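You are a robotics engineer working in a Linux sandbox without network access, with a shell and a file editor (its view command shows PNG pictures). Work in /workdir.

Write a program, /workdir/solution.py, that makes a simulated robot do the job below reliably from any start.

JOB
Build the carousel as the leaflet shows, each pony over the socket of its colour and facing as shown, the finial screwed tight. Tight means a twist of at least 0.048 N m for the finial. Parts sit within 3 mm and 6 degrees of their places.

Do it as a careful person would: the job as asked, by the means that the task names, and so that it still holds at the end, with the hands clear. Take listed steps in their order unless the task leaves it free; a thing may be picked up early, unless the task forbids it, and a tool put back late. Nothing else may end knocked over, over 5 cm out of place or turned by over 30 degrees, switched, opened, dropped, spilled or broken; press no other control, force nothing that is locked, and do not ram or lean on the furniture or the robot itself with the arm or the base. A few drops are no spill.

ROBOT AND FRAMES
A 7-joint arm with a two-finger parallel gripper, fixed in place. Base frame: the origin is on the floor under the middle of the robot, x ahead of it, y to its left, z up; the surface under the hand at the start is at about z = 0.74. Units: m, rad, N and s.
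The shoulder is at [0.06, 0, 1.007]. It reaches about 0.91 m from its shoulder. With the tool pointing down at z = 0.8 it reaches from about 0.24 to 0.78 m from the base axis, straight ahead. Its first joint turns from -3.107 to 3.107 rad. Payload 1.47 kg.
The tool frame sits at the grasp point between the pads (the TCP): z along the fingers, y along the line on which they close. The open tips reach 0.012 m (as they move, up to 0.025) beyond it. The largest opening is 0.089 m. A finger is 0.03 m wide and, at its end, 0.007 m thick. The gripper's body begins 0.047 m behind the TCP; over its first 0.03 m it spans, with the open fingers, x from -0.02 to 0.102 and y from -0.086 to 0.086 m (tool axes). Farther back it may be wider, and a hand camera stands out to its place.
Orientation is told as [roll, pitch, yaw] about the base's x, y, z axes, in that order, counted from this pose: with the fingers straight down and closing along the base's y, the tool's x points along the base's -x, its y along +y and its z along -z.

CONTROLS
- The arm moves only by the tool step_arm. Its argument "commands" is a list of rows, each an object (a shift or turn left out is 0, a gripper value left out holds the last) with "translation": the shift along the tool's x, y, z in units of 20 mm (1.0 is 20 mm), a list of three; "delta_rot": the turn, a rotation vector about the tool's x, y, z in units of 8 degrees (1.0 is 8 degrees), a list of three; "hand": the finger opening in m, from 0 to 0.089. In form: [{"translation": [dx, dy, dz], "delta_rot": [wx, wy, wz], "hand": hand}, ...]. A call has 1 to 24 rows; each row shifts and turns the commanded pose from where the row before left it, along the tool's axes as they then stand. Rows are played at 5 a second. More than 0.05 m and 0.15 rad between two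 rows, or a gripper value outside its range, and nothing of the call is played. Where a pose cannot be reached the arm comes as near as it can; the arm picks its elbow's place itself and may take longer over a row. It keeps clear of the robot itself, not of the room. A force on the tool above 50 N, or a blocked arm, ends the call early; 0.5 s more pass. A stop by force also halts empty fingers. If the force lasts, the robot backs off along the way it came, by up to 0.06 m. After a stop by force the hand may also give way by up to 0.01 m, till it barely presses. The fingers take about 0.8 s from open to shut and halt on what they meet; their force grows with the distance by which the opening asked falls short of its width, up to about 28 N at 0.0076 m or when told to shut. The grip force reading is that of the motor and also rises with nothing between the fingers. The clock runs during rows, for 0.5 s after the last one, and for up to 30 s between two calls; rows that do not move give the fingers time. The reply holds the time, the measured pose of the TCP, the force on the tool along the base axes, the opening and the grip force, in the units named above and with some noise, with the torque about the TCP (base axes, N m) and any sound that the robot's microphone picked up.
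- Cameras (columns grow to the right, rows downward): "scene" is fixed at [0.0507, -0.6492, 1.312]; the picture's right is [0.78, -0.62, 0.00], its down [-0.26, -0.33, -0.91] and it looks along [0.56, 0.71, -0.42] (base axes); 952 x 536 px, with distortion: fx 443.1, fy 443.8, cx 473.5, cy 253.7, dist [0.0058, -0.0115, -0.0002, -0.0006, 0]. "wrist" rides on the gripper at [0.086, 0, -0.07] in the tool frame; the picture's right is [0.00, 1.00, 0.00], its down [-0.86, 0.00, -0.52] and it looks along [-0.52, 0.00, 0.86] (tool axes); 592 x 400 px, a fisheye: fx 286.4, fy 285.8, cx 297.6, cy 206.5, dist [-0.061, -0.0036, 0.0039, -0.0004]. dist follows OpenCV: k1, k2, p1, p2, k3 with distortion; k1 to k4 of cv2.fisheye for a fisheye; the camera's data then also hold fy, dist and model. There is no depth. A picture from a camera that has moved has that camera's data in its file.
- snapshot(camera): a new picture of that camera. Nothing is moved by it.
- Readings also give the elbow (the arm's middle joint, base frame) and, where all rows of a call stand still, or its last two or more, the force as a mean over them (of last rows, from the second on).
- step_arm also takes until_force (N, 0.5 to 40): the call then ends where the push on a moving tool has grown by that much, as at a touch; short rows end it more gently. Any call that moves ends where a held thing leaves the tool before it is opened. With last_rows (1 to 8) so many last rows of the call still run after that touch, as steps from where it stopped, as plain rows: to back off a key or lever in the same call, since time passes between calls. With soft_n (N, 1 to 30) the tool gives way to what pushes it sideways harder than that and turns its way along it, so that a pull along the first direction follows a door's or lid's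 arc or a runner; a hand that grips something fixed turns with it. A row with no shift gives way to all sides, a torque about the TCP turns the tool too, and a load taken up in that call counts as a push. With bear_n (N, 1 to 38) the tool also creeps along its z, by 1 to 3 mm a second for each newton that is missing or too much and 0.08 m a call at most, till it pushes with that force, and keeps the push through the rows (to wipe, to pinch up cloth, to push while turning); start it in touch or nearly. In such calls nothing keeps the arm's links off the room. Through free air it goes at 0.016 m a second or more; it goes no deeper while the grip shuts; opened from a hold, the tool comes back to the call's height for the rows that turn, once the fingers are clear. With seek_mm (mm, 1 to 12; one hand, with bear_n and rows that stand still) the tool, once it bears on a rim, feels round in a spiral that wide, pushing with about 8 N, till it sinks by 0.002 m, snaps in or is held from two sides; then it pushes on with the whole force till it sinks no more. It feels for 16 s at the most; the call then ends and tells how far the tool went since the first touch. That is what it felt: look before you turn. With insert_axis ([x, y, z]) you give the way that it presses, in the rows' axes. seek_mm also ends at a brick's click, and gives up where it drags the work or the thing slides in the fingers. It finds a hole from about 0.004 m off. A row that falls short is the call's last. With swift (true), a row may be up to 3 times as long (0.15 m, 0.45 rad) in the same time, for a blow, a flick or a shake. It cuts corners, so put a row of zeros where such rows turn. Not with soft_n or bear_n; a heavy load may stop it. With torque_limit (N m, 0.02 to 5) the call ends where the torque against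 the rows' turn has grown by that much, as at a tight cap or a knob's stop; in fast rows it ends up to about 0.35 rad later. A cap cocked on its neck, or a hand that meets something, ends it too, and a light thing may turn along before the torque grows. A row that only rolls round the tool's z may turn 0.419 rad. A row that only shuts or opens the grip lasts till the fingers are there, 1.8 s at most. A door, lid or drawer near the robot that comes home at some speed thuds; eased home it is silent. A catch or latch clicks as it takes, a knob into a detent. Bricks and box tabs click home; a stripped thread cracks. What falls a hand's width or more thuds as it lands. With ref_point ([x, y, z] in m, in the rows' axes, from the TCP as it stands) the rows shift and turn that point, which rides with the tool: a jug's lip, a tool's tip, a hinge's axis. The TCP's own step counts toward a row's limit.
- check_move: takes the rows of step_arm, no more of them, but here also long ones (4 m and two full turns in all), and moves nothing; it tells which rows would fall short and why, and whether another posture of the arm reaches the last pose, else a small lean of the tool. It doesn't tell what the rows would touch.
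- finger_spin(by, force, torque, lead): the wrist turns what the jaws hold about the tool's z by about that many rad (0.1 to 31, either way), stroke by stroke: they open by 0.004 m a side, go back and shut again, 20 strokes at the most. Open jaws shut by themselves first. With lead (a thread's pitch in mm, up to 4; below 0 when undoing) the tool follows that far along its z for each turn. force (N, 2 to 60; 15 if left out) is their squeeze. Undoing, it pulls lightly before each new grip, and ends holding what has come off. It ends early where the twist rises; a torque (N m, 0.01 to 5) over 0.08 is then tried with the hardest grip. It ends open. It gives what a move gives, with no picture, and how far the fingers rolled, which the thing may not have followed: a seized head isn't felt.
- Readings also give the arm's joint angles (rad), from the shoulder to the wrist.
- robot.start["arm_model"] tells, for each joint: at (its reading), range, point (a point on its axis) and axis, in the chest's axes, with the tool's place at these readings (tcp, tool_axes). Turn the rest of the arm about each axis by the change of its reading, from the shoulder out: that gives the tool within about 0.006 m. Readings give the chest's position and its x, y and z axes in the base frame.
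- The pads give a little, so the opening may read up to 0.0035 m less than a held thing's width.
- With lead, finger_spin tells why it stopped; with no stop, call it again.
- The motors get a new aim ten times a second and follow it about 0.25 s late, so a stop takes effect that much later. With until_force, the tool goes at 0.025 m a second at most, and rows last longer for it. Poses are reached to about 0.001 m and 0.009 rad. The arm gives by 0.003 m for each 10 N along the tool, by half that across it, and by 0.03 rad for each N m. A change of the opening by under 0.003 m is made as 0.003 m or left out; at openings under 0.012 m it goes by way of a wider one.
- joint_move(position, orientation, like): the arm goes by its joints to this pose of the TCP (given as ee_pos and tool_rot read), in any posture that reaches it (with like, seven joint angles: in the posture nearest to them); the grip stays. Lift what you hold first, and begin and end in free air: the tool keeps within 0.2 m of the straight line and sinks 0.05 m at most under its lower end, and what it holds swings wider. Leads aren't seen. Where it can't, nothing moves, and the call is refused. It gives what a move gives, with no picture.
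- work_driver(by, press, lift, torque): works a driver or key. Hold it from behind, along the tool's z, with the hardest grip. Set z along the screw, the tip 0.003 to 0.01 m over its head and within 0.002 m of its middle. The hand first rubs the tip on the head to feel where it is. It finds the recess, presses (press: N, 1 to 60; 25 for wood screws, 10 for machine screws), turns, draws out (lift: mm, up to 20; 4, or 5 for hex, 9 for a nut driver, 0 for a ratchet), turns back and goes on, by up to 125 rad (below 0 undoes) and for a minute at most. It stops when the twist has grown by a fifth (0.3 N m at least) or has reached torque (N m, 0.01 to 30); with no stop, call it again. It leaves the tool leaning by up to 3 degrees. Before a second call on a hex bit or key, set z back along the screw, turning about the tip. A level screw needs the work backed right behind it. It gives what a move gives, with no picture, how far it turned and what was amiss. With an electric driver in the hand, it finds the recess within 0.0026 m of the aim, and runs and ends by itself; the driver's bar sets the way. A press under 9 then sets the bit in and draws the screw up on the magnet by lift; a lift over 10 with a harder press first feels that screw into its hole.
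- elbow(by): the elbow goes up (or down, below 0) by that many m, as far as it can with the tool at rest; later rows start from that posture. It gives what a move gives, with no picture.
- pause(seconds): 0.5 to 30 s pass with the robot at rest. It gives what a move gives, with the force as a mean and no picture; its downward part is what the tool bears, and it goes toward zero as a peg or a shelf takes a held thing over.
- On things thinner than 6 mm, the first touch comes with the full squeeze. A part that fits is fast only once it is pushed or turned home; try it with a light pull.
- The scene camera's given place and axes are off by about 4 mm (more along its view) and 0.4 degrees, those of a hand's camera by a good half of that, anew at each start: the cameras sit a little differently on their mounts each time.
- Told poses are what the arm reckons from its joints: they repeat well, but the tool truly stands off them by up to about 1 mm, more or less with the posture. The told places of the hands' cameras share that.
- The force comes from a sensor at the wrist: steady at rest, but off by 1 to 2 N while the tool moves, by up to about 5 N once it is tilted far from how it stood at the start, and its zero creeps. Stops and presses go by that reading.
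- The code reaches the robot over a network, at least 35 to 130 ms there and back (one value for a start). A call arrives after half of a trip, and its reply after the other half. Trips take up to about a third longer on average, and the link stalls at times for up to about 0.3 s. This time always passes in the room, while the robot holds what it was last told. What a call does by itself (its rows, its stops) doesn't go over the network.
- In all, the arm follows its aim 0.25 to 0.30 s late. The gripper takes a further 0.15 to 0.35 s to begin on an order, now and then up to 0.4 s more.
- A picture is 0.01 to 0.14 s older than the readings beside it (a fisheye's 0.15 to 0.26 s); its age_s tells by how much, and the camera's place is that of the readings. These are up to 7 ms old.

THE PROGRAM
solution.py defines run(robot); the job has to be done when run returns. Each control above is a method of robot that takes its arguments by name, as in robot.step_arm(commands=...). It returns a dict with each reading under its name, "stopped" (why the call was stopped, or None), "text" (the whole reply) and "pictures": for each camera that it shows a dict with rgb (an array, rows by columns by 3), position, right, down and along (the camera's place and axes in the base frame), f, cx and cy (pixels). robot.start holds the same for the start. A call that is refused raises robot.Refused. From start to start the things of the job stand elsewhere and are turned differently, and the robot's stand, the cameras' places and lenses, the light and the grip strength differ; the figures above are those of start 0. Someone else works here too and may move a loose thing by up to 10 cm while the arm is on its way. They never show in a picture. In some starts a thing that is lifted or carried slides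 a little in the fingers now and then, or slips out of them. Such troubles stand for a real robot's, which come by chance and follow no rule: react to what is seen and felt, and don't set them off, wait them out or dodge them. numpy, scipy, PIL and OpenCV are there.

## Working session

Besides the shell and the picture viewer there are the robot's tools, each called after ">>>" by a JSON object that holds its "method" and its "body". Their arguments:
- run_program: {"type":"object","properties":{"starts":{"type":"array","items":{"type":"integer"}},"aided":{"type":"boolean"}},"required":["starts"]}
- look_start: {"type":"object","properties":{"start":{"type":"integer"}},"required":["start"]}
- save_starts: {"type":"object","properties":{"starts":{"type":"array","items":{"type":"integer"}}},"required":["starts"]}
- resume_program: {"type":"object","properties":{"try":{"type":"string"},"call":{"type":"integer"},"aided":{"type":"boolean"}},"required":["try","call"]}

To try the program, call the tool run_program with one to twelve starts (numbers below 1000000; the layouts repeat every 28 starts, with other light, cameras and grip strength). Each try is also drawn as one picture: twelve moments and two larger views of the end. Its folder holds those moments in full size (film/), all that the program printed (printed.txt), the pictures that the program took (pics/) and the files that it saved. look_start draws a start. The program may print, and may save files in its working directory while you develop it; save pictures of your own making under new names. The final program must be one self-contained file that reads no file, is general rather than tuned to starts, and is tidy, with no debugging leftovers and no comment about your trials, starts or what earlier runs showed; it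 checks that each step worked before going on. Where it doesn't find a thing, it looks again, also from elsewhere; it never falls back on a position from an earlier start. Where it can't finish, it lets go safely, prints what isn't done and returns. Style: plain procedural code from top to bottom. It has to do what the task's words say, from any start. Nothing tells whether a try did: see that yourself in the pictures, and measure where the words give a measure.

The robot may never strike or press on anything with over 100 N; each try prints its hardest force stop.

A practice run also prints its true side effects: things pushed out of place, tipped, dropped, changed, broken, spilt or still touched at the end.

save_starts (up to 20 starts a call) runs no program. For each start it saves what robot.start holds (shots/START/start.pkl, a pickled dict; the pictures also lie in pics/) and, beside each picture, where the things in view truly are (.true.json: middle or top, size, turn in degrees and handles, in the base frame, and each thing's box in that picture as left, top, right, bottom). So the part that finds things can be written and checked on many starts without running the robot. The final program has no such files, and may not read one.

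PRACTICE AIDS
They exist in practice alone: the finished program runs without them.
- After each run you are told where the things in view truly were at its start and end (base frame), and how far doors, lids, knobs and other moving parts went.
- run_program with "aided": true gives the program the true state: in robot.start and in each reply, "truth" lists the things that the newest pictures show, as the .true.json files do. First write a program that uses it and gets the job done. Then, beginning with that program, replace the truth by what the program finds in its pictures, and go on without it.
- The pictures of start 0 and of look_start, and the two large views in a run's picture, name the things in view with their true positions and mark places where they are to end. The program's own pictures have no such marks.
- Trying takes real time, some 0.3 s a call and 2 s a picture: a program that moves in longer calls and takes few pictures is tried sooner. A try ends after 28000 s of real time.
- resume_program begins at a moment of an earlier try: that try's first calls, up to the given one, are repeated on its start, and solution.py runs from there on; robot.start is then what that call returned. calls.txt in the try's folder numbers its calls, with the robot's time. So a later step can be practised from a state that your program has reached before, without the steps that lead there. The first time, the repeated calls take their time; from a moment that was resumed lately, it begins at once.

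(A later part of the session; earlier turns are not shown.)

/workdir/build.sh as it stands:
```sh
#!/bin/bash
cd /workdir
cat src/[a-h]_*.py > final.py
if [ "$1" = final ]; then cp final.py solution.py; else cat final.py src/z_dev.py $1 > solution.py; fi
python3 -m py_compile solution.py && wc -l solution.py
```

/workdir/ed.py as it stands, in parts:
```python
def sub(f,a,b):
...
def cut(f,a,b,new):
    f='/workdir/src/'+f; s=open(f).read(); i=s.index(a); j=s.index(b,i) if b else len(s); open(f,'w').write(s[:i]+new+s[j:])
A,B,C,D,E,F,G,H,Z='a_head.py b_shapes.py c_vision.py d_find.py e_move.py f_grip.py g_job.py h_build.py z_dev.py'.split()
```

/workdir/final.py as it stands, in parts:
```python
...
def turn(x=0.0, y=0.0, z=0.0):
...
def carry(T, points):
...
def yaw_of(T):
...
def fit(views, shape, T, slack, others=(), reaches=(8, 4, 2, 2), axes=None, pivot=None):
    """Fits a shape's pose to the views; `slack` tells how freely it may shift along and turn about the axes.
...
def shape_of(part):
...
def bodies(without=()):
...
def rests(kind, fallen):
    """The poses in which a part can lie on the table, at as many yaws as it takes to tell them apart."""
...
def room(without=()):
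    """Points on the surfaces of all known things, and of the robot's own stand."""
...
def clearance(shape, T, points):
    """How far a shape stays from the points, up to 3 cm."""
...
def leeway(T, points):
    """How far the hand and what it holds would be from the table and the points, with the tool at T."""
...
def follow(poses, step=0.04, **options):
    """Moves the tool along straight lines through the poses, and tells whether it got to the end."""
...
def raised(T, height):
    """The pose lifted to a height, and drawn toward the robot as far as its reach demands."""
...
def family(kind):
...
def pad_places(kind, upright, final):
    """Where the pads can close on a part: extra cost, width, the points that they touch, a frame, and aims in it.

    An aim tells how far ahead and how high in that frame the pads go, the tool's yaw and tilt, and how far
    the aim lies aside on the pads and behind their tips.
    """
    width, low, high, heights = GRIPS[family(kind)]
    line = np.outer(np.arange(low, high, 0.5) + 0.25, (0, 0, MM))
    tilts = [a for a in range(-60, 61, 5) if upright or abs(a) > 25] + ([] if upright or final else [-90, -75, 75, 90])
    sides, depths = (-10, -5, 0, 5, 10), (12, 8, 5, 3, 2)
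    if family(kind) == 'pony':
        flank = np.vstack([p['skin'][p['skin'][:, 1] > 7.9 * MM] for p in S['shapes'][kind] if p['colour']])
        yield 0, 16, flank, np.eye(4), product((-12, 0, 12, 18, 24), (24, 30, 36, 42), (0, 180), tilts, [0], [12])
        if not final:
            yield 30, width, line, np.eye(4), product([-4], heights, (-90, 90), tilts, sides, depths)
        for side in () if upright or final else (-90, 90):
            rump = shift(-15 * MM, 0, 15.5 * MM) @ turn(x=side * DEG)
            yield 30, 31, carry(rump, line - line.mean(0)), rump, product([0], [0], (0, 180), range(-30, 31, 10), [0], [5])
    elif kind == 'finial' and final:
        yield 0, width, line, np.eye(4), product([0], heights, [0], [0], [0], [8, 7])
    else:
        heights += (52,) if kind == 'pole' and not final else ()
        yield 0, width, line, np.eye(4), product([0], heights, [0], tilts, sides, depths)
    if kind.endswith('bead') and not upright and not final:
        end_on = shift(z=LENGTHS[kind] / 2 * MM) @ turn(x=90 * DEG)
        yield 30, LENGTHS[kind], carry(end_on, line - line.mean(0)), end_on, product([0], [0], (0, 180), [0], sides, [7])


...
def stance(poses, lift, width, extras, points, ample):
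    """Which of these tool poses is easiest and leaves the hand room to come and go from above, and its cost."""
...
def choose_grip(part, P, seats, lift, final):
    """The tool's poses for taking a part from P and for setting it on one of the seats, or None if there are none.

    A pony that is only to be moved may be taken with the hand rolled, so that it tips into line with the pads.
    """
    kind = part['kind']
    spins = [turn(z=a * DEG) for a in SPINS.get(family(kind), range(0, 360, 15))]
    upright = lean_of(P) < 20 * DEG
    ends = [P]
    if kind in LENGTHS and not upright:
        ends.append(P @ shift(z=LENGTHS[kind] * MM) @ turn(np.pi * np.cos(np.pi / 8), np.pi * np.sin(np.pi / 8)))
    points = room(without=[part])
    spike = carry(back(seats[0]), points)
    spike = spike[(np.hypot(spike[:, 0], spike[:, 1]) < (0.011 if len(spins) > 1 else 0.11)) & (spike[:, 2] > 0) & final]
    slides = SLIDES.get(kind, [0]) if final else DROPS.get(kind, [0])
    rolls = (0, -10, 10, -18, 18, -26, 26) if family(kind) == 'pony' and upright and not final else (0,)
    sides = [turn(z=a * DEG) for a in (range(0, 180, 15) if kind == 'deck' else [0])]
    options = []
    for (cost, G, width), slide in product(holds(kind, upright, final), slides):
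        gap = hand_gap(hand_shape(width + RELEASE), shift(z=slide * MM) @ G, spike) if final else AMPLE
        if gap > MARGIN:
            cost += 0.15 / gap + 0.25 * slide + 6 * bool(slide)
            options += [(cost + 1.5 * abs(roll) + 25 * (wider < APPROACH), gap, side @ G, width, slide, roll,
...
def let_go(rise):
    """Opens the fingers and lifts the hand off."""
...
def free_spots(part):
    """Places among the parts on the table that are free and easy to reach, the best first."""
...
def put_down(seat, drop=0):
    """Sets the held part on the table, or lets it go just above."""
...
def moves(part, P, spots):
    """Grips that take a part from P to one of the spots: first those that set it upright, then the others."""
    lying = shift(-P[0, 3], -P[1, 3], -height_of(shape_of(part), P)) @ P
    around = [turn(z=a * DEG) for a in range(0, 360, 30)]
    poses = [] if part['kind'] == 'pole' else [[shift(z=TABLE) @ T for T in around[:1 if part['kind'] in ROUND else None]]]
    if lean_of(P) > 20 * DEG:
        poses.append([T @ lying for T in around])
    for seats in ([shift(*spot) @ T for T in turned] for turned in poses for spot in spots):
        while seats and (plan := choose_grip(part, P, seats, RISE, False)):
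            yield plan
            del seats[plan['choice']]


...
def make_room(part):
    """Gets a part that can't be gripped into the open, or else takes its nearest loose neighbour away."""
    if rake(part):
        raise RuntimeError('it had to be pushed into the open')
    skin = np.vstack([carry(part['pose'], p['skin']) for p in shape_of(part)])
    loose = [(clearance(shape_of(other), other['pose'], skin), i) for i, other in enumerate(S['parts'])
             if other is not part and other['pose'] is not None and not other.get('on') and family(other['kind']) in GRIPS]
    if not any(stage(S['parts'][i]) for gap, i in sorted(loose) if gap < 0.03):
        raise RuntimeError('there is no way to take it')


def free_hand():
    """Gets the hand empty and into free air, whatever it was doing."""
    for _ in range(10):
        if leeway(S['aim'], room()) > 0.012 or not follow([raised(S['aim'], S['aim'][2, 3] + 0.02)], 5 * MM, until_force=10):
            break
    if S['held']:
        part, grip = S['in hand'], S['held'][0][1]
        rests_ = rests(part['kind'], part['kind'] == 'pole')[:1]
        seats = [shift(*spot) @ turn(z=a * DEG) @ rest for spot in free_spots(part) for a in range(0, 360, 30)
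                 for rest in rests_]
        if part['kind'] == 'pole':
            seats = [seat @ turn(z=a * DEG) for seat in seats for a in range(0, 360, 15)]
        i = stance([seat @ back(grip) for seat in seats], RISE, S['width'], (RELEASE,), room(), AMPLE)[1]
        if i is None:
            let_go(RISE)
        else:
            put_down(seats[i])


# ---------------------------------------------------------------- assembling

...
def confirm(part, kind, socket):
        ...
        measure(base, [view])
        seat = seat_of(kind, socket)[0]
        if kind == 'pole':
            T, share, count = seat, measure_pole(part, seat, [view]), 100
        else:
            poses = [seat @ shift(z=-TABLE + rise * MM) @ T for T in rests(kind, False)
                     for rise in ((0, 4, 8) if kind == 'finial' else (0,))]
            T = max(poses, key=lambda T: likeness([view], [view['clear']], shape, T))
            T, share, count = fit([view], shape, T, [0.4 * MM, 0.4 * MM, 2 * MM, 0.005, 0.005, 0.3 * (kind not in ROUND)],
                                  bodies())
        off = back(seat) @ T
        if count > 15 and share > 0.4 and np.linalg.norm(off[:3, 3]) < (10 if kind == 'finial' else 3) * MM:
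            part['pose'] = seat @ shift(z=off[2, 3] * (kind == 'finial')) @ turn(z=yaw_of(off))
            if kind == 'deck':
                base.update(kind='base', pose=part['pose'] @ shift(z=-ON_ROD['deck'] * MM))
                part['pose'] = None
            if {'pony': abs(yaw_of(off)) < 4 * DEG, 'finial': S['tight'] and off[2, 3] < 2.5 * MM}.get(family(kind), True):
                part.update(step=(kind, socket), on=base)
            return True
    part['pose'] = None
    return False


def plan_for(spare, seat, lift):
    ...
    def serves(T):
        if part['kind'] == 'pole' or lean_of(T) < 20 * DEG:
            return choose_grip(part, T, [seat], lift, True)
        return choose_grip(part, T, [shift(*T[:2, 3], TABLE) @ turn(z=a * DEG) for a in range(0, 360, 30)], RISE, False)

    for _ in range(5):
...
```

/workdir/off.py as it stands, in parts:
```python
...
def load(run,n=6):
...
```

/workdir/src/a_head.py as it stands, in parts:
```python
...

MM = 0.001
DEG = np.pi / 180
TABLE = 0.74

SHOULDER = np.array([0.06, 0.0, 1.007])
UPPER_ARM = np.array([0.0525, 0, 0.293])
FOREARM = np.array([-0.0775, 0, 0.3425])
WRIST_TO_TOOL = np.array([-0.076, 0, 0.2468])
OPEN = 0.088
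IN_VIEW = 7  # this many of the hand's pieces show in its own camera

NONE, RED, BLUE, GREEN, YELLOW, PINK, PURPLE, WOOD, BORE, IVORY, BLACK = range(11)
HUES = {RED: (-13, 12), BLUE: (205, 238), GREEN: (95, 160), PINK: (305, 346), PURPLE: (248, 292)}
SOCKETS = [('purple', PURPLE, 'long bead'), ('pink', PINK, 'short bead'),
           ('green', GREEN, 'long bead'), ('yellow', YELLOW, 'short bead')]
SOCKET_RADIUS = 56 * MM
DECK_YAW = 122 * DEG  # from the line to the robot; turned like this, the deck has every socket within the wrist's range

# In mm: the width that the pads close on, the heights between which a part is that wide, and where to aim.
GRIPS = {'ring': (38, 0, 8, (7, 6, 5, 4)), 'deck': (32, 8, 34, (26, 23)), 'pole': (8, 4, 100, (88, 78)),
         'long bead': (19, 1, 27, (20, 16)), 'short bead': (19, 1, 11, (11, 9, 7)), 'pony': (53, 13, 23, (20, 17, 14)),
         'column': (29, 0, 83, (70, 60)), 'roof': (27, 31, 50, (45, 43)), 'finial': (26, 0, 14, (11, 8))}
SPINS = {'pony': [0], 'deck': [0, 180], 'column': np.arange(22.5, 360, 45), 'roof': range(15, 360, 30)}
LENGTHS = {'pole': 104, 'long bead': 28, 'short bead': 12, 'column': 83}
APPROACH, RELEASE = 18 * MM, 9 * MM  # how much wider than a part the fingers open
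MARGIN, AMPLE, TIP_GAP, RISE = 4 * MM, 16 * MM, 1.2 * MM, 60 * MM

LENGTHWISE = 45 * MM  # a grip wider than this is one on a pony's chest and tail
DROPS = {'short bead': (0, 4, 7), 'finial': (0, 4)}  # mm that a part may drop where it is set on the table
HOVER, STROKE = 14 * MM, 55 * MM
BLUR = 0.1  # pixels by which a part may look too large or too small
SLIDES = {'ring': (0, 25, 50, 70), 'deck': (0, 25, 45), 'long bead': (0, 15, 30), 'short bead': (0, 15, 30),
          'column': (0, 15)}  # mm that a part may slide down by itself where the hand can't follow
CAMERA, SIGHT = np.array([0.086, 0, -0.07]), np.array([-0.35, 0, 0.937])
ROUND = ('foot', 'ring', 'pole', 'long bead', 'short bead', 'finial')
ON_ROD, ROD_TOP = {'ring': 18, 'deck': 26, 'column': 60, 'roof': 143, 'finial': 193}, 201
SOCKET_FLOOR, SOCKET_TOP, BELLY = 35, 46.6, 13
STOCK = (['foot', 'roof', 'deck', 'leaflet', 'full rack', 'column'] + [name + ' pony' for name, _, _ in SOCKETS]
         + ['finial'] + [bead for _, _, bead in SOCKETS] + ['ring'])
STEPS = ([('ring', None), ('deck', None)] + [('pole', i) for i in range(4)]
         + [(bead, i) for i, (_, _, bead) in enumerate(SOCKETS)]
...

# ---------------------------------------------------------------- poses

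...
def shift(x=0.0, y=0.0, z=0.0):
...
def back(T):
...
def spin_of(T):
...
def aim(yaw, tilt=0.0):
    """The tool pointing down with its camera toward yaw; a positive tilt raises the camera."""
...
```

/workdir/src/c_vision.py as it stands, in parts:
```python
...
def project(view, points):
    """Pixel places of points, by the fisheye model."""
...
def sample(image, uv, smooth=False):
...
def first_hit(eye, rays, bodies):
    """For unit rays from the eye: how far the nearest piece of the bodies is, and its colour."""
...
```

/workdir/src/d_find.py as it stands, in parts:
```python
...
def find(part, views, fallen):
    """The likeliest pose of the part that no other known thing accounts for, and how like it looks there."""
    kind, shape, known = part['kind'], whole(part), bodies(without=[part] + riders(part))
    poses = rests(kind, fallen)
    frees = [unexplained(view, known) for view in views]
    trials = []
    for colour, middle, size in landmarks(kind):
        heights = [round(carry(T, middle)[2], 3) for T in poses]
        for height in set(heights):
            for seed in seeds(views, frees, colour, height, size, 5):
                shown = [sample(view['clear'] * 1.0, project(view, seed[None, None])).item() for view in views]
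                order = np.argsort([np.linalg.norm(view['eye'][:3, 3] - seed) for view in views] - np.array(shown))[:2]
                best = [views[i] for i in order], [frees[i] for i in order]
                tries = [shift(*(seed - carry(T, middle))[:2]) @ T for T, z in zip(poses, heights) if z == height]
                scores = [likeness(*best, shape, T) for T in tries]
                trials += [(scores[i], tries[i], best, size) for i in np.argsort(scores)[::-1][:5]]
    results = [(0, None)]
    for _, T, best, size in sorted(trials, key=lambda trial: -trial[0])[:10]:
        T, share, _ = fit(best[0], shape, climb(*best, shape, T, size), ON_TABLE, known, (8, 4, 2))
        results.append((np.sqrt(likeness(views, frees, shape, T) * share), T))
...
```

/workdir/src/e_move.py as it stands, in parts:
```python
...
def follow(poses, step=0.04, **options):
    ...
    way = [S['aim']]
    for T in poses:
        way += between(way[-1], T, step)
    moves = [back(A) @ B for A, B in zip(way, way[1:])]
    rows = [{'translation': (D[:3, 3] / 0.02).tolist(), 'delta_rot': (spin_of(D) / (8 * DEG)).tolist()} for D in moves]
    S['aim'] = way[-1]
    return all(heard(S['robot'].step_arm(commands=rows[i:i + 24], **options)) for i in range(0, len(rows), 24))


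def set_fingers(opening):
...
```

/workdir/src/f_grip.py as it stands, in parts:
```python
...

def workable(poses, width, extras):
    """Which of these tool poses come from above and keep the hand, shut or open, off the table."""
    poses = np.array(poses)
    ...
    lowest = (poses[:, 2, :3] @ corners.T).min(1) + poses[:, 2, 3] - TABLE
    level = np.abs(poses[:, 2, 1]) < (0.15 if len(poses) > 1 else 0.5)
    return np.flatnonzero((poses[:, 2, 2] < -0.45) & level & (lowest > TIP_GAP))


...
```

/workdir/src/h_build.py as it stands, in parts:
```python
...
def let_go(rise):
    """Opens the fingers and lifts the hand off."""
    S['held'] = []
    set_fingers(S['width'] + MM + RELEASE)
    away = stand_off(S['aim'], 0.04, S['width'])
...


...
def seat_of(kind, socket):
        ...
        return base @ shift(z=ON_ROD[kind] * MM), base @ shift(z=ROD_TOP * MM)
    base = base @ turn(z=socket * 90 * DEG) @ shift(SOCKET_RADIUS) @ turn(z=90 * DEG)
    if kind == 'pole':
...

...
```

```bash
cd /workdir && cat src/b_shapes.py src/c_vision.py
```

```text
# ---------------------------------------------------------------- shapes (drawn in mm)

SLOTS = [shift(x * MM, 0, 5 * MM) for x in (-66, -22, 22, 66)]


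def piece(points, colour=NONE, facing=None):
    """A convex piece. One with `facing` is paint on another piece and is seen from that side only."""
    points = np.array(points, float) * MM
    if facing is not None:
        facing = unit(np.array(facing, float))
        points = np.vstack([points - 0.05 * MM * facing, points + 0.05 * MM * facing])
    hull = ConvexHull(points)
    centre = (points.min(0) + points.max(0)) / 2
    radius = np.linalg.norm(points - centre, axis=1).max()
    step = np.clip(radius / 12, 3 * MM, 6 * MM) if radius < 0.12 else 14 * MM
    skin = [points]
    for a, b, c in points[hull.simplices]:
        n, m = (int(np.linalg.norm(e) / step) + 1 for e in (b - a, c - a))
        i, j = np.mgrid[0:n + 1, 0:m + 1].reshape(2, -1, 1) / np.reshape([n, m], (2, 1, 1))
        skin.append((a + i * (b - a) + j * (c - a))[(i + j)[:, 0] <= 1.001])
    skin = np.vstack(skin)
    skin = skin[np.unique(np.round(skin / step), axis=0, return_index=True)[1]]
    return {'points': points[hull.vertices], 'planes': np.unique(hull.equations.round(6), axis=0), 'skin': skin,
            'centre': centre, 'radius': radius, 'colour': colour, 'facing': facing}


def moved(shape, T):
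    """A copy of a shape, drawn at the pose T."""
    return [{**p, 'points': carry(T, p['points']), 'skin': carry(T, p['skin']), 'centre': carry(T, p['centre']),
             'planes': p['planes'] @ back(T), 'facing': None if p['facing'] is None else T[:3, :3] @ p['facing']}
            for p in shape]


def lathe(profile, sides=24, at=(0, 0), arc=None):
    angles = np.arange(sides) * 2 * np.pi / sides if arc is None else np.linspace(*arc, sides + 1) * DEG
    return [(at[0] + r * np.cos(a), at[1] + r * np.sin(a), z) for r, z in profile for a in angles]


def slab(outline, y0, y1):
    return [(x, y, z) for x, z in outline for y in (y0, y1)]


def box(x0, x1, y0, y1, z0, z1):
    return slab([(x0, z0), (x1, z0), (x1, z1), (x0, z1)], y0, y1)


def stripes(profile, count, sides, slope):
    """Red paint on every other one of `count` sectors of a turned surface."""
    width = 360 / count
    return [piece(lathe(profile, sides, arc=(a, a + width)), RED, lathe([slope], 1, arc=(a + width / 2,) * 2)[0])
            for a in np.arange(0, 360, 2 * width)]


def pony_shape(colour):
    outlines = [[(-23.8, 13), (22.3, 13), (22.3, 27), (23.3, 31), (-21, 31), (-24.5, 29)],
                [(-23.8, 0), (-14.8, 0), (-12.8, 13.2), (-23.8, 13.2)],
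                [(14, 0), (22.8, 0), (22.3, 13.2), (13, 13.2)],
                [(-24.3, 29.2), (-30.5, 22.5), (-30.7, 14), (-28.3, 13.5), (-23.6, 20)],
                [(9, 30.8), (23.3, 30.8), (25, 40), (19.5, 52), (14.3, 46.5)],
                [(25, 40), (34, 37.8), (36.8, 42.5), (35.5, 45.5), (21.5, 56), (19, 51.5)]]
    saddle = [(-8.5, 31), (8.5, 31), (7.5, 21), (3.5, 18), (-3.5, 18), (-7.5, 21)]
    return ([piece(slab(outline, -8, 8), colour) for outline in outlines] +
            [piece([(x, 8 * side, z) for x, z in saddle], NONE, (0, side, 0)) for side in (-1, 1)])


def bead_shape(height, colour):
    return [piece(lathe([(7.7, 0), (9.3, 1.6), (9.3, height - 2), (7.3, height)]), colour)]


def leaflet_shape():
    """An A3 board leaning back from its lower edge, facing -x, with the boldest marks of its print."""
    sin, cos = np.sin(32 * DEG), np.cos(32 * DEG)

    def mark(colour, across, up, wide, high, arc=(0, 360)):
        ring = [(across + wide * np.cos(a), up + high * np.sin(a)) for a in np.linspace(*arc, 12) * DEG]
        return piece([(v * sin, -u, v * cos) for u, v in ring + [(across, up)]], colour, (-cos, 0, sin))

    board = piece([(v * sin + t, u, v * cos) for u in (-210, 210) for v in (0, 310) for t in (0, 3)])
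    return ([board, mark(BLUE, -158, 202, 25, 14), mark(BLUE, -24, 22, 28, 10, (170, 370)),
             mark(YELLOW, -153, 49, 9, 9), mark(YELLOW, -114, 85, 8, 8), mark(RED, -116, 175, 9, 9)] +
            [mark(RED, 127, 46, 32, 32, (a, a + 30)) for a in range(30, 390, 60)])


def part_shapes():
    sockets = [piece(lathe([(9.2, 7.7), (9.8, 8.4), (9.8, 19.6), (9.1, 20.4)], 24, at), colour)
               for at, (_, colour, _) in zip(lathe([(SOCKET_RADIUS / MM, 0)], 4), SOCKETS)]
    roof = [(82, 0), (82, 6.5), (14, 30)]
    shapes = {
        'foot': [piece(lathe([(87.2, 0), (87.8, 0.6), (87.8, 10), (86.3, 11.6), (16, 18)], 64), BLUE),
                 piece(lathe([(4, 18), (4, 192), (2.3, 201)], 12))],
        'ring': [piece(lathe([(19, 0), (19, 8)], 32)), piece(lathe([(18.7, 8)], 32), IVORY, (0, 0, 1)),
                 piece(lathe([(4.6, 8.1)], 16), BORE, (0, 0, 1))],
        'deck': [piece(lathe([(77.4, 0), (78, 0.6), (78, 7), (77.4, 7.6)], 64), WOOD),
                 piece(lathe([(16, 7), (16, 34)]), WOOD)] + sockets,
        'rack': [piece(box(-85, 85, -22, 22, 0, 24.5), WOOD)],
        'pole': [piece(lathe([(2.6, 0), (4, 1.4), (4, 102.6), (2.6, 104)], 16), YELLOW)],
        'long bead': bead_shape(28, BLUE),
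        'short bead': bead_shape(12, RED),
        'column': [piece(lathe([(15.5, 0), (15.5, 83)], 8))] + stripes([(15.5, 0), (15.5, 83)], 8, 1, (1, 0))
        + stripes([(5, 83), (15.5, 83)], 8, 1, (0, 1)) + stripes([(5, 0), (15.5, 0)], 8, 1, (0, -1)),
        'roof': [piece(lathe(roof, 48))] + stripes(roof, 12, 4, (1, 3))
        + [piece(lathe([(14, 30), (14, 50)], 12))] + stripes([(14, 30), (14, 50)], 12, 1, (1, 0))
        + stripes([(5, 50), (14, 50)], 12, 1, (0, 1)),
        'finial': [piece(lathe([(11.9, 0), (12.8, 0.9), (12.8, 14), (6.5, 18.6)]), YELLOW),
                   piece(lathe([(6.5, 18.6), (2, 27.1), (1, 27.6)], 12), YELLOW)],
        'leaflet': leaflet_shape(),
        'stand': [piece(lathe([(85, -280), (85, 70)], 12))]}
    shapes.update({name + ' pony': pony_shape(colour) for name, colour, _ in SOCKETS})
    shapes['base'] = shapes['foot'] + moved(shapes['deck'], shift(z=ON_ROD['deck'] * MM))
    shapes['full rack'] = sum((moved(shapes['pole'], slot) for slot in SLOTS), shapes['rack'])
    return shapes


def finger_reach(opening):
    """How far the fingertips stand beyond the TCP; they swing on links as they open."""
    return np.sqrt(0.055 ** 2 - (opening / 2 - 0.009) ** 2) - 0.030


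def hand_shape(opening):
    """The gripper in the tool frame, its four fingertip pieces first."""
    gap = round(opening / MM)
    if gap not in S['hands']:
        y, tip = gap / 2, finger_reach(gap * MM) / MM
        pad = [(-11, tip), (11, tip), (15, tip - 5), (15, tip - 38), (-15, tip - 38), (-15, tip - 5)]
        pieces = [slab(pad, s * y, s * (y + 7)) for s in (-1, 1)]
        pieces += [box(-15, 15, s * (y + 7), s * (y + 13), tip - 38, tip - 14) for s in (-1, 1)]
        pieces += [[(x, s * v, z) for v, z, w in ((y + 2, tip - 38, 15), (y + 19, tip - 38, 15), (y + 41, tip - 72, 8),
                                                  (y + 41, tip - 86, 8), (20, -60, 15)) for x in (-w, w)]
                   for s in (-1, 1)]
        pieces += [box(-21, 36, -52, 52, -48, -47) + box(-30, 36, -48, 48, -150, -125)
                   + box(-38, 38, -18, 18, -150, -125),
                   box(-57, -30, -18, 18, -130, -86),
                   slab([(99, -62), (73, -77), (88, -102), (114, -87)], -15, 15),
                   slab([(80, -88), (88, -100), (30, -135), (30, -118)], -6, 6),
                   lathe([(40, -150), (56, -165), (56, -300)], 12)]
        S['hands'][gap] = [piece(points, BLACK) for points in pieces]
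    return S['hands'][gap]


# ---------------------------------------------------------------- seeing

def project(view, points):
    """Pixel places of points, by the fisheye model."""
    q = (points - view['eye'][:3, 3]) @ view['eye'][:3, :3]
    r = np.hypot(q[..., 0], q[..., 1]) + 1e-12
    angle = np.minimum(np.arctan2(r, q[..., 2]), 1.5)
    bent = angle * np.polyval([*view['dist'][3::-1], 1], angle * angle) / r
    return q[..., :2] * bent[..., None] * view['focal'] + view['middle']


def sample(image, uv, smooth=False):
    uv = uv.astype(np.float32)
    return cv2.remap(image, uv[..., 0], uv[..., 1], cv2.INTER_LINEAR if smooth else cv2.INTER_NEAREST)


def paint(view, image, shape, T, value=None, origin=(0, 0)):
    """Draws a shape into an image, each piece in its colour or all in one value."""
    eye = carry(back(T), view['eye'][:3, 3])
    for p in shape:
        if p['facing'] is None or (eye - p['centre']) @ p['facing'] > 0:
            uv = project(view, carry(T, p['skin' if p['radius'] > 0.04 else 'points'])) - origin
            hull = cv2.convexHull(np.round(uv * 16).astype(np.int32))
            cv2.fillConvexPoly(image, hull, int(p['colour'] if value is None else value), shift=4)
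    return image


def new_view(picture, tool, opening):
    told = frame(Rotation.from_matrix(np.column_stack([picture[k] for k in ('right', 'down', 'along')])).as_matrix(),
                 picture['position'])
    return {'raw': picture['rgb'], 'told': told, 'eye': told @ S['camera error'], 'tool': tool, 'opening': opening,
            'focal': np.array([picture['f'], picture['fy']]), 'middle': np.array([picture['cx'], picture['cy']]),
            'dist': np.array(picture['dist']), 'held': list(S['held'])}


def table_white(views):
    """The colour cast, taken from the grey table that fills most of the ring within the arm's reach."""
    r, a = np.meshgrid(np.linspace(0.38, 0.65, 30), np.linspace(-30, 90, 120) * DEG)
    points = np.dstack([SHOULDER[0] + r * np.cos(a), r * np.sin(a), 0 * r + TABLE])
    rgb = np.vstack([sample(view['raw'], project(view, points)).reshape(-1, 3) for view in views]).astype(float)
    rgb = rgb[rgb.min(1) > 50]
    logs = np.log(rgb / rgb.mean(1, keepdims=True))
    white = np.median(logs, 0)
    for width in (0.1, 0.05, 0.03):
        white = np.median(logs[np.linalg.norm(logs - white, axis=1) < width], 0)
    return np.exp(white).astype(np.float32)


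def develop(view):
    """Names the colour of each pixel, and marks those in which the hand does not hide the room."""
    rgb = view['raw'].astype(np.float32) / S['white']
    hue, sat, value = cv2.split(cv2.cvtColor(cv2.GaussianBlur(rgb, (0, 0), 0.6), cv2.COLOR_RGB2HSV))
    labels = np.zeros(hue.shape, np.uint8)
    vivid = (sat > 0.3) & (sat * value > 9)
    for colour, (low, high) in HUES.items():
        labels[vivid & ((hue - low) % 360 < high - low)] = colour
    labels[(labels == RED) & (sat < 0.38)] = NONE
    warm = vivid & (hue > 18) & (hue < 68)
    labels[warm] = np.where(sat + 0.022 * (np.minimum(hue, 44) - 35) > 0.62, YELLOW, WOOD)[warm]
    plain = np.where(sat < 0.2, value, 0)
    around = np.max([cv2.erode(plain, cv2.circle(np.zeros((2 * r + 1,) * 2, np.uint8), (r, r), r, 1))
                     for r in (6, 9, 13, 18)], 0)
    spots = cv2.dilate(np.where(value < 0.6 * around, around, 0), np.ones((15, 15)))
    labels[(value < 0.68 * spots) & ((sat < 0.3) | (value < 0.4 * spots))] = BORE
    hidden = (cv2.medianBlur(view['raw'].max(2), 9) < 8).astype(np.uint8)
    paint(view, hidden, hand_shape(view['opening'])[:IN_VIEW], view['tool'], 1)
    for shape, grip in view['held']:
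        paint(view, hidden, shape, view['tool'] @ grip, 1)
    view.update(rgb=rgb, labels=labels, clear=cv2.dilate(hidden, np.ones((5, 5), np.uint8)) == 0)
    return view


def first_hit(eye, rays, bodies):
    """For unit rays from the eye: how far the nearest piece of the bodies is, and its colour."""
    depth, colour = np.full(len(rays), np.inf), np.zeros(len(rays), int)
    for shape, T in bodies:
        start, ways = carry(back(T), eye), rays @ T[:3, :3]
        for p in shape:
            to = p['centre'] - start
            near = np.flatnonzero(to @ to - np.maximum(ways @ to, 0) ** 2 < p['radius'] ** 2)
            if len(near):
                slope = ways[near] @ p['planes'][:, :3].T + 1e-12
                t = -(p['planes'][:, :3] @ start + p['planes'][:, 3]) / slope
                enter, leave = np.where(slope < 0, t, 0).max(1), np.where(slope > 0, t, np.inf).min(1)
                hit = (enter < leave) & (enter < depth[near])
                depth[near[hit]], colour[near[hit]] = enter[hit], p['colour']
    return depth, colour


def outline(view, shape, T, others):
    """Points on the visible colour borders of a shape, their outward normals and their colours."""
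    eye = view['eye'][:3, 3]
    found = [np.zeros((0, 7))]
    for p in shape:
        points = carry(T, p['points'])
        way = carry(T, p['centre']) - eye
        along = unit(way)
        depth = (points - eye) @ along
        if p['colour'] == NONE or depth.min() < 0.01 or (p['facing'] is not None
                                                         and T[:3, :3] @ p['facing'] @ along > -0.15):
            continue
        across = unit(np.cross(along, (0.31, 0.83, 0.46)))
        flat = (points - eye) @ np.column_stack([across, np.cross(along, across)]) / depth[:, None]
        loop = cv2.convexHull(flat.astype(np.float32), returnPoints=False)[:, 0]
        loop = np.append(loop, loop[0])
        run = np.append(0, np.cumsum(np.linalg.norm(np.diff(flat[loop], axis=0), axis=1)))
        marks = np.linspace(0, run[-1], int(np.clip(run[-1] * view['focal'][0] / 2.5, 12, 120)), endpoint=False) + 1e-9
        side = np.searchsorted(run, marks) - 1
        a, b = points[loop[side]], points[loop[side + 1]]
        at = a + (b - a) * ((marks - run[side]) / (run[side + 1] - run[side]))[:, None]
        normal = unit(np.cross(b - a, at - eye))
        normal *= -np.sign(normal @ along)[:, None]
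        found.append(np.column_stack([at, normal, np.full(len(at), p['colour'])]))
    found = np.vstack(found)
    uv = project(view, found[:, :3])
    size = np.array(view['raw'].shape[1::-1])
    found = found[((uv > 5) & (uv < size - 6)).all(1) & (np.linalg.norm(uv - size / 2, axis=1) < size[0] / 2 - 12)]
    at, normal, colour = found[:, :3], found[:, 3:6], found[:, 6].astype(int)
    far = np.linalg.norm(at - eye, axis=1)
    step = normal * far[:, None] / view['focal'][0]
    depth, seen = first_hit(eye, unit(np.vstack([at - 1.2 * step, at + 2 * step]) - eye), [(shape, T)] + others)
    n = len(at)
    keep = (seen[:n] == colour) & (seen[n:] != colour) & (depth[n:] > far - 6 * MM) & (depth[:n] > far - 25 * MM)
    return at[keep], normal[keep], colour[keep]


def borders(view, at, normal, colour, reach):
    """How many pixels outward of each outline point its border really lies; NaN where there is none."""
    pixel = np.linalg.norm(at - view['eye'][:3, 3], axis=1, keepdims=True) / view['focal'][0]
    s = np.arange(-reach - 3, reach + 3.1, 0.5)
    uv = project(view, at)
    uv = uv[:, None] + s[:, None] * (project(view, at + normal * pixel) - uv)[:, None]
    rgb = 150 * (sample(view['rgb'], uv, True) / 150) ** 1.8
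    own = (sample(view['labels'], uv) == colour[:, None]).astype(np.float32)
    change = np.roll(rgb, -1, 1) - np.roll(rgb, 1, 1)
    grey = change.mean(2)
    strength = np.hypot(np.linalg.norm(change - grey[..., None], axis=2), 0.3 * grey)
    gate = sum(np.roll(own, k, 1) for k in (2, 3, 4)) * sum(1 - np.roll(own, -k, 1) for k in (2, 3, 4)) / 9
    ivory, bore = colour == IVORY, colour == BORE
    strength[ivory], strength[bore] = np.maximum(-grey[ivory], 0), np.maximum(grey[bore], 0)
    gate[ivory] = np.roll(np.ptp(rgb, axis=2) < 0.35 * rgb.max(2), 4, 1)[ivory]
    merit = strength * (gate > 0.3) * np.sqrt(gate) * (np.abs(s) <= reach) / (1 + (s / reach) ** 2)
    best = merit.argmax(1)
    spot = s[best][:, None]
    for _ in range(3):
        weight = strength ** 2 * np.exp(-0.5 * ((s - spot) / 1.1) ** 2) + 1e-9
        spot = (weight * s).sum(1, keepdims=True) / weight.sum(1, keepdims=True)
    return np.where(merit.max(1) > 0.8, spot[:, 0], np.nan)


def hand_bodies(view, with_held=True):
    held = [(shape, view['tool'] @ grip) for shape, grip in view['held'] if with_held]
    return [(hand_shape(view['opening'])[:IN_VIEW], view['tool'])] + held


def equations(view, shape, T, others, reach, pivot):
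    """Rows that tie the border offsets to a small motion of the shape, to blur, and to a motion of the camera."""
    at, normal, colour = outline(view, shape, T, others)
    if not len(at):
        return np.zeros((0, 13)), np.zeros(0)
    offset = borders(view, at, normal, colour, reach)
    eye, R = view['eye'][:3, 3], view['eye'][:3, :3]
    normal = normal * view['focal'][0] / np.linalg.norm(at - eye, axis=1, keepdims=True)
    return np.hstack([normal, np.cross(at - pivot, normal), np.where(colour == BORE, -1, 1)[:, None],
                      -normal @ R, -np.cross(at - eye, normal) @ R]), offset


def solve(A, offset, prior, moved, scale):
    """Robust least squares; `prior` weighs the motion made so far, `moved`, back toward zero."""
    A, offset = A[np.isfinite(offset)], offset[np.isfinite(offset)]
    x = np.zeros(A.shape[1])
    for width in (4 * scale, 2 * scale, scale, scale):
        w = 1 / (1 + ((A @ x - offset) / width) ** 2)
        x = np.linalg.solve((A.T * w) @ A + prior, (A.T * w) @ offset - prior @ moved)
    return x


def nudged(T, x, pivot=None):
    pivot = T[:3, 3] if pivot is None else pivot
    return shift(*(pivot + x[:3])) @ turn(*x[3:6]) @ shift(*-pivot) @ T


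def fit(views, shape, T, slack, others=(), reaches=(8, 4, 2, 2), axes=None, pivot=None):
    """Fits a shape's pose to the views; `slack` tells how freely it may shift along and turn about the axes.

    A pivot is given for a part in the fingers. Returns the pose, the share of the outline that the pictures
    confirm, and the number of outline points.
    """
    both = np.eye(7)
    both[:6, :6] = np.kron(np.eye(2), np.eye(3) if axes is None else axes)
    prior = both @ np.diag(1 / np.maximum([*slack, BLUR], 1e-6) ** 2) @ both.T
    moved = np.zeros(7)
    for reach in reaches:
        centre = T[:3, 3] if pivot is None else pivot
        rows = [equations(view, shape, T, list(others) + hand_bodies(view, pivot is None), reach, centre)
                for view in views]
        A, offset = np.vstack([a[:, :7] for a, _ in rows]), np.concatenate([b for _, b in rows])
        x = solve(A, offset, prior, moved, max(0.5, reach / 6))
        T = nudged(T, x, centre)
        moved[:6] += x[:6]
    return T, (np.abs(A @ x - offset) < 1.2).sum() / max(len(offset), 1), len(offset)


def calibrate(views, parts):
    """Finds how the camera sits on its mount, from parts that stood still while it moved round them."""
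    flat = [1, 1, 1e-6, 1e-6, 1e-6, 1, BLUR]
    prior = np.diag(1 / np.array(flat * len(parts) + [0.5 * MM] * 3 + [0.001] * 3) ** 2)
    moved = np.zeros(len(prior))
    for reach in (10, 6, 3, 2, 2):
        blocks, offsets = [], []
        for view, (i, part) in product(views, enumerate(parts)):
            others = bodies(without=[part]) + hand_bodies(view)
            rows, offset = equations(view, shape_of(part), part['pose'], others, reach, part['pose'][:3, 3])
            block = np.zeros((len(rows), len(prior)))
            block[:, 7 * i:7 * i + 7], block[:, -6:] = rows[:, :7], rows[:, 7:]
            blocks.append(block)
            offsets.append(offset)
        x = solve(np.vstack(blocks), np.concatenate(offsets), prior, moved, max(0.6, reach / 5))
        moved[-6:] += x[-6:]
        for i, part in enumerate(parts):
            part['pose'] = nudged(part['pose'], x[7 * i:])
        S['camera error'] = S['camera error'] @ shift(*x[-6:-3]) @ turn(*x[-3:])
        for view in views:
            view['eye'] = view['told'] @ S['camera error']
```

```bash
cd /workdir && python3 - <<'E'
import json,glob,collections,numpy as np
job=('carousel','bearing','bead','pony','striped','finial','leaflet','pole stand')
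for s in range(28):
    T={}
    for f in glob.glob(f'shots/{s}/pics/*.true.json'):
        d=json.load(open(f)); d=d if isinstance(d,list) else d.get('things',d)
        for t in d: T[(t['name'],tuple(np.round(t['centre'],2)))]=t
    J=np.array([t['centre'][:2] for t in T.values() if any(j in t['name'] for j in job) and t['name']!='leaflet'])
    o=[(t['name'],round(float(np.linalg.norm(J-t['centre'][:2],axis=1).min()),2)) for t in T.values() if not any(j in t['name'] for j in job)]
    if o: print(s,o)
print('done')
E
```

```text
done
```

```bash
cd /workdir && cp -r src src_016 && cat ed.py && python3 - <<'E'
from ed import *
import re
def rep(f,a,b,n=1):
    s=open(f).read(); assert s.count(a)>=1,(f,a); 
    if n: assert s.count(a)==n,(f,a,s.count(a))
    open(f,'w').write(s.replace(a,b))
a,b,c,d,e,f,g,h=['src/'+x for x in ('a_head.py','b_shapes.py','c_vision.py','d_find.py','e_move.py','f_grip.py','g_job.py','h_build.py')]
# ---- head
s=open(a).read()
i=s.index('MM = 0.001'); j=s.index('# ---------------------------------------------------------------- poses')
s=s[:i]+'''MM = 0.001
DEG = np.pi / 180
TABLE = 0.74

# The robot.
SHOULDER = np.array([0.06, 0.0, 1.007])
UPPER_ARM = np.array([0.0525, 0, 0.293])
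FOREARM = np.array([-0.0775, 0, 0.3425])
WRIST_TO_TOOL = np.array([-0.076, 0, 0.2468])
CAMERA = np.array([0.086, 0, -0.07])
SIGHT = np.array([-0.35, 0, 0.937])  # the line from the camera on which things are looked at
OPEN = 0.088
IN_VIEW = 7  # this many of the hand's pieces show in its own camera

# Seeing.
NONE, RED, BLUE, GREEN, YELLOW, PINK, PURPLE, WOOD, BORE, IVORY, BLACK = range(11)
HUES = {RED: (-13, 12), BLUE: (205, 238), GREEN: (95, 160), PINK: (305, 346), PURPLE: (248, 292)}
BLUR = 0.1  # pixels by which a part may look too large or too small
LIKE = 0.35  # how like its model a thing has to look
# Arcs to look over the table from: radius, height, first bearing, and the hand's yaw and tilt.
TOURS = [(0.48, 1.06, -45, -90, 12), (0.56, 1.08, -60, 180, 0), (0.4, 1.04, -60, 0, 20)]

# The carousel; lengths and heights are in mm.
SOCKETS = [('purple', PURPLE, 'long bead'), ('pink', PINK, 'short bead'),
           ('green', GREEN, 'long bead'), ('yellow', YELLOW, 'short bead')]
SOCKET_RADIUS, SOCKET_FLOOR, SOCKET_TOP = 56, 35, 46.6
BELLY = 13  # the height of a pony's belly, which rests on its bead
ON_ROD, ROD_TOP = {'ring': 18, 'deck': 26, 'column': 60, 'roof': 143, 'finial': 193}, 201
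LENGTHS = {'pole': 104, 'long bead': 28, 'short bead': 12, 'column': 83}
ROUND = ('foot', 'ring', 'pole', 'long bead', 'short bead', 'finial')
STOCK = (['foot', 'roof', 'deck', 'leaflet', 'full rack', 'column'] + [name + ' pony' for name, _, _ in SOCKETS]
         + ['finial'] + [bead for _, _, bead in SOCKETS] + ['ring'])
STEPS = ([('ring', None), ('deck', None)] + [('pole', i) for i in range(4)]
         + [(bead, i) for i, (_, _, bead) in enumerate(SOCKETS)]
         + [(name + ' pony', i) for i, (name, _, _) in enumerate(SOCKETS)]
         + [('column', None), ('roof', None), ('finial', None)])
DECK_YAW = 122 * DEG  # from the line to the robot; turned so, the deck has every socket within the wrist's range
TWIST, PITCH = 0.08, 1.25  # the finial's tightening torque in N m, and its thread's pitch
ATTEMPTS = 10

# Grips, in mm: the width that the pads close on, the heights between which a part is that wide, and where to aim.
GRIPS = {'ring': (38, 0, 8, (7, 6, 5, 4)), 'deck': (32, 8, 34, (26, 23)), 'pole': (8, 4, 100, (88, 78)),
         'long bead': (19, 1, 27, (20, 16)), 'short bead': (19, 1, 11, (11, 9, 7)),
         'pony': (53, 13, 23, (20, 17, 14)), 'column': (29, 0, 83, (70, 60)), 'roof': (27, 31, 50, (45, 43)),
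         'finial': (26, 0, 14, (11, 8))}
# Degrees by which a grip may be turned round the bore of a part that isn't round.
SPINS = {'pony': [0], 'deck': [0, 180], 'column': np.arange(22.5, 360, 45), 'roof': range(15, 360, 30)}
# Where the hand can't follow, a part may slide this many mm down its rod or pole, or drop on the table.
SLIDES = {'ring': (0, 25, 50, 70), 'deck': (0, 25, 45), 'long bead': (0, 15, 30), 'short bead': (0, 15, 30),
          'column': (0, 15)}
DROPS = {'short bead': (0, 4, 7), 'finial': (0, 4)}
LENGTHWISE = 45 * MM  # a grip wider than this is one on a pony's chest and tail
APPROACH, RELEASE = 18 * MM, 9 * MM  # how much wider than a part the fingers open
MARGIN, AMPLE, TIP_GAP = 4 * MM, 16 * MM, 1.2 * MM  # the hand's least and best gap to things, and least to the table
RISE, HOVER, STROKE = 60 * MM, 14 * MM, 55 * MM  # heights over a grip and over a way in; the length of a push

S = {}  # the robot, its last readings, and all that is known of the parts


'''+s[j:]
s=s.rstrip('\n')+'\n'
open(a,'w').write(s)
rep(b,'SOCKET_RADIUS / MM','SOCKET_RADIUS')
rep(h,'shift(SOCKET_RADIUS)','shift(SOCKET_RADIUS * MM)')
# ---- shadowed names
rep(c,'def first_hit(eye, rays, bodies):','def first_hit(eye, rays, things):')
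rep(c,'nearest piece of the bodies is','nearest piece of the things is')
rep(c,'for shape, T in bodies:','for shape, T in things:')
s=open(c).read(); s=s.replace('prior, moved,','prior, so_far,').replace('`prior` weighs the motion made so far, `moved`, back toward zero','`prior` weighs the motion made so far back toward zero').replace('prior @ moved','prior @ so_far').replace('    moved = np','    so_far = np').replace('moved[','so_far['); open(c,'w').write(s)
rep(d,"""                shown = [sample(view['clear'] * 1.0, project(view, seed[None, None])).item() for view in views]
                order = np.argsort([np.linalg.norm(view['eye'][:3, 3] - seed) for view in views] - np.array(shown))[:2]
""","""                order = np.argsort([np.linalg.norm(view['eye'][:3, 3] - seed)
                                    - sample(view['clear'] * 1.0, project(view, seed[None, None])).item()
                                    for view in views])[:2]
""")
rep(e,"""    moves = [back(A) @ B for A, B in zip(way, way[1:])]
    rows = [{'translation': (D[:3, 3] / 0.02).tolist(), 'delta_rot': (spin_of(D) / (8 * DEG)).tolist()} for D in moves]
""","""    rows = [{'translation': (D[:3, 3] / 0.02).tolist(), 'delta_rot': (spin_of(D) / (8 * DEG)).tolist()}
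            for D in (back(A) @ B for A, B in zip(way, way[1:]))]
""")
rep(e,"""        S['held'] = []
        raise RuntimeError('it slipped""","""        S['held'], S['aim'] = [], S['tool']
        set_fingers(S['width'] + RELEASE)
        raise RuntimeError('it slipped""")
# ---- grip
rep(f,"""def workable(poses, width, extras):
    \"\"\"Which of these tool poses come from above and keep the hand, shut or open, off the table.\"\"\"""","""def workable(poses, width, extras, roll=0):
    \"\"\"Which of these tool poses come from above, have the pads about level, and keep the hand off the table.\"\"\"""")
rep(f,"np.abs(poses[:, 2, 1]) < (0.15 if len(poses) > 1 else 0.5)","np.abs(poses[:, 2, 1]) < 0.15 + abs(roll) * DEG")
E
grep -n "workable\|stance(" src/*.py | cut -c1-170
```

```text
def sub(f,a,b):
    f='/workdir/src/'+f; s=open(f).read(); assert a in s,(f,a); open(f,'w').write(s.replace(a,b))
def cut(f,a,b,new):
    f='/workdir/src/'+f; s=open(f).read(); i=s.index(a); j=s.index(b,i) if b else len(s); open(f,'w').write(s[:i]+new+s[j:])
A,B,C,D,E,F,G,H,Z='a_head.py b_shapes.py c_vision.py d_find.py e_move.py f_grip.py g_job.py h_build.py z_dev.py'.split()
src/f_grip.py:67:def workable(poses, width, extras, roll=0):
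src/f_grip.py:76:def stance(poses, lift, width, extras, points, ample):
src/f_grip.py:78:    poses, usable = np.array(poses), workable(poses, width, extras)
src/f_grip.py:133:        if not (len(workable(takes, width, (wider, -MM))) and len(workable(goals, width, (RELEASE, -MM)))):
src/f_grip.py:136:        taking, i = stance(takes, RISE, width, (wider, -MM), points, AMPLE)
src/f_grip.py:138:            setting, j = stance(goals, lift - slide * MM, width, (RELEASE, -MM), points, gap)
src/h_build.py:152:        i = stance(poses, RISE, 0, (0,), points, AMPLE)[1]
src/h_build.py:188:        i = stance([seat @ back(grip) for seat in seats], RISE, S['width'], (RELEASE,), room(), AMPLE)[1]
```

```bash
cd /workdir && python3 - <<'E'
from ed import *
sub(F,"def stance(poses, lift, width, extras, points, ample):","def stance(poses, lift, width, extras, points, ample, roll=0):")
sub(F,"workable(poses, width, extras)\n    hands","workable(poses, width, extras, roll)\n    hands")
sub(F,"if not (len(workable(takes, width, (wider, -MM))) and len(workable(goals, width, (RELEASE, -MM)))):","if not (len(workable(takes, width, (wider, -MM), roll)) and len(workable(goals, width, (RELEASE, -MM)))):")
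sub(F,"stance(takes, RISE, width, (wider, -MM), points, AMPLE)","stance(takes, RISE, width, (wider, -MM), points, AMPLE, roll)")
sub(F,"""            yield 30, 31, carry(rump, line - line.mean(0)), rump, product([0], [0], (0, 180), range(-30, 31, 10), [0], [5])
""","""            yield 30, 31, carry(rump, centred), rump, product([0], [0], (0, 180), range(-30, 31, 10), [0], [5])
""")
sub(F,"carry(end_on, line - line.mean(0))","carry(end_on, centred)")
sub(F,"    tilts = [a for a in range(-60, 61, 5) if upright or abs(a) > 25] + ([] if upright or final else [-90, -75, 75, 90])\n",
"""    centred = line - line.mean(0)
    tilts = [a for a in range(-60, 61, 5) if upright or abs(a) > 25]
    tilts += [] if upright or final else [-90, -75, 75, 90]
""")
sub(F,"""    spike = spike[(np.hypot(spike[:, 0], spike[:, 1]) < (0.011 if len(spins) > 1 else 0.11)) & (spike[:, 2] > 0) & final]
""","""    spike = spike[(np.hypot(spike[:, 0], spike[:, 1]) < (0.11 if family(kind) == 'pony' else 0.011)) & (spike[:, 2] > 0)]
""".replace("    spike = spike[(np.hypot(spike[:, 0], spike[:, 1]) < (0.11 if family(kind) == 'pony' else 0.011)) & (spike[:, 2] > 0)]","    spike = spike[(np.hypot(*spike.T[:2]) < (0.11 if family(kind) == 'pony' else 0.011)) & (spike[:, 2] > 0)]"))
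sub(F,"""    A pony that is only to be moved may be taken with the hand rolled, so that it tips into line with the pads.
""","""    A final grip has to clear the spike, the rod or pole that the part goes on. A pony that is only to be moved
    may be taken with the hand rolled, so that it tips into line with the pads.
""")
cut(H,"def free_hand():","# ------------------","""def free_hand():
    \"\"\"Gets the hand empty and into free air, whatever it was doing.\"\"\"
    for _ in range(10):
        higher = raised(S['aim'], S['aim'][2, 3] + 0.02)
        if leeway(S['aim'], room()) > 0.012 or not follow([higher], 5 * MM, until_force=10):
            break
    if S['held']:
        part, grip = S['in hand'], S['held'][0][1]
        rest = rests(part['kind'], part['kind'] == 'pole')[0]
        rolls = range(0, 360, 15) if part['kind'] == 'pole' else [0]
        seats = [shift(*spot) @ turn(z=yaw * DEG) @ rest @ turn(z=roll * DEG)
                 for spot, yaw, roll in product(free_spots(part), range(0, 360, 30), rolls)]
        i = stance([seat @ back(grip) for seat in seats], RISE, S['width'], (RELEASE,), room(), AMPLE)[1]
        if i is None:
            let_go(RISE)
        else:
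            put_down(seats[i])


""")
sub(H,"""    poses = [] if part['kind'] == 'pole' else [[shift(z=TABLE) @ T for T in around[:1 if part['kind'] in ROUND else None]]]
""","""    standing = [shift(z=TABLE) @ T for T in (around[:1] if part['kind'] in ROUND else around)]
    poses = [] if part['kind'] == 'pole' else [standing]
""")
sub(H,"""    loose = [(clearance(shape_of(other), other['pose'], skin), i) for i, other in enumerate(S['parts'])
             if other is not part and other['pose'] is not None and not other.get('on') and family(other['kind']) in GRIPS]
""","""    loose = [(clearance(shape_of(other), other['pose'], skin), i) for i, other in enumerate(S['parts'])
             if other is not part and other['pose'] is not None and not other.get('on')
             and family(other['kind']) in GRIPS]
""")
sub(H,"""            T, share, count = fit([view], shape, T, [0.4 * MM, 0.4 * MM, 2 * MM, 0.005, 0.005, 0.3 * (kind not in ROUND)],
                                  bodies())
""","""            slack = [0.4 * MM, 0.4 * MM, 2 * MM, 0.005, 0.005, 0 if kind in ROUND else 0.3]
            T, share, count = fit([view], shape, T, slack, bodies())
""")
sub(H,"""            if {'pony': abs(yaw_of(off)) < 4 * DEG, 'finial': S['tight'] and off[2, 3] < 2.5 * MM}.get(family(kind), True):
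""","""            right = {'pony': abs(yaw_of(off)) < 4 * DEG, 'finial': S['tight'] and off[2, 3] < 2.5 * MM}
            if right.get(family(kind), True):
""")
sub(H,"""        return choose_grip(part, T, [shift(*T[:2, 3], TABLE) @ turn(z=a * DEG) for a in range(0, 360, 30)], RISE, False)
""","""        standing = [shift(*T[:2, 3], TABLE) @ turn(z=a * DEG) for a in range(0, 360, 30)]
        return choose_grip(part, T, standing, RISE, False)
""")
E
./build.sh; awk 'length>120{print FILENAME": "FNR": "length}' final.py; python3 -m pyflakes final.py 2>&1 | head; cat t20.py | head -60
```

```text
1583 solution.py
python3.13: No module named pyflakes
exec(open('dv.py').read())
from t19 import truth
class Refused(Exception): pass
class Fake: Refused=Refused
NOTE=[]
def follow(poses,step=0.04,**o):
    S['aim']=S['tool']=poses[-1]; st=inverse([poses[-1]])[1][0]
    if st>1.3: NOTE.append('strain %.1f %s'%(st,LAST))
    return True
def settle(T): return True
def look(): return {'clear':None}
def measure(*a,**k): return True
def shown(*a): return 1
def check_hold(v): return 0
def measure_pole(pole,seat,views): pole['pose']=seat; return 1
def set_fingers(o): S['opening']=o if o else W[0]-MM
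def screw_down(seat): S['held']=[]; follow([shift(z=RISE)@S['aim']])
W=[0]; _grasp=grasp
def grasp(part,plan): W[0]=plan['width']; _grasp(part,plan)
_stage=stage
def stage(part,*a): NOTE.append('st '+part['kind'][:7]); return _stage(part,*a)
def confirm(part,kind,socket):
    base=S['base']; side=yaw_of(S['tool']) if socket is None else yaw_of(base['pose'])+socket*90*DEG
    part['pose']=seat_of(kind,socket)[0]
    look_at(carry(part['pose'],shape_of(part)[0]['centre']),0.22,side,(-10,5,20))
    if kind=='deck': base.update(kind='base',pose=part['pose']@shift(z=-ON_ROD['deck']*MM)); part['pose']=None
    part.update(step=(kind,socket),on=base); return True
def layout(s):
    P=[]; ponies=[n+' pony' for n,_,_ in SOCKETS]; tr=truth(s)
    for t in tr:
        k={'carousel foot':'foot','bearing ring':'ring','carousel deck':'deck','striped column':'column'}.get(t['name'],t['name'])
        if k=='carousel pole': continue
        if k=='wooden pony': k=ponies.pop()
        c=np.vstack([p['points'] for p in S['shapes'][k]]); c=(c.min(0)+c.max(0))/2
        P.append({'kind':k,'pose':shift(*t['centre'][:2],TABLE)@turn(z=t['yaw']*DEG)@shift(*-c[:2])})
    c=np.array([t['centre'] for t in tr if t['name']=='carousel pole']); d=c[-1]-c[0]
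    rack={'kind':'rack','pose':shift(*c.mean(0)[:2],TABLE)@turn(z=np.arctan2(d[1],d[0]))}
    S['parts']=P+[rack]+[{'kind':'pole','pose':rack['pose']@T,'on':rack} for T in SLOTS]; S['base']=P[0]
    S['ground']=ConvexHull([T[:2,3] for _,T in bodies()]).equations
    S.update(robot=Fake,held=[],opening=0.088); S['aim']=S['tool']=shift(0.5,0,1.05)@aim(0)
    for k in ('roof','finial'):
        p={'kind':k,'pose':None}; S['parts'].append(p); sp=free_spots(p)
        p['pose']=shift(*(sp[0] if sp else (0.25+0.2*(k=='roof'),-0.45)),TABLE)
def play(steps=STEPS):
    global LAST
    for kind,socket in steps:
        LAST=kind
        try: mount(kind,socket)
        except RuntimeError as e: NOTE.append('FAIL %s %s %s'%(kind,socket,e)); break
if __name__=='__main__':
  for s in range(int(sys.argv[1]),28,2):
    layout(s); NOTE.clear(); t0=time.time(); play(); print(s,'%.0fs'%(time.time()-t0),' | '.join(NOTE),flush=True)
```

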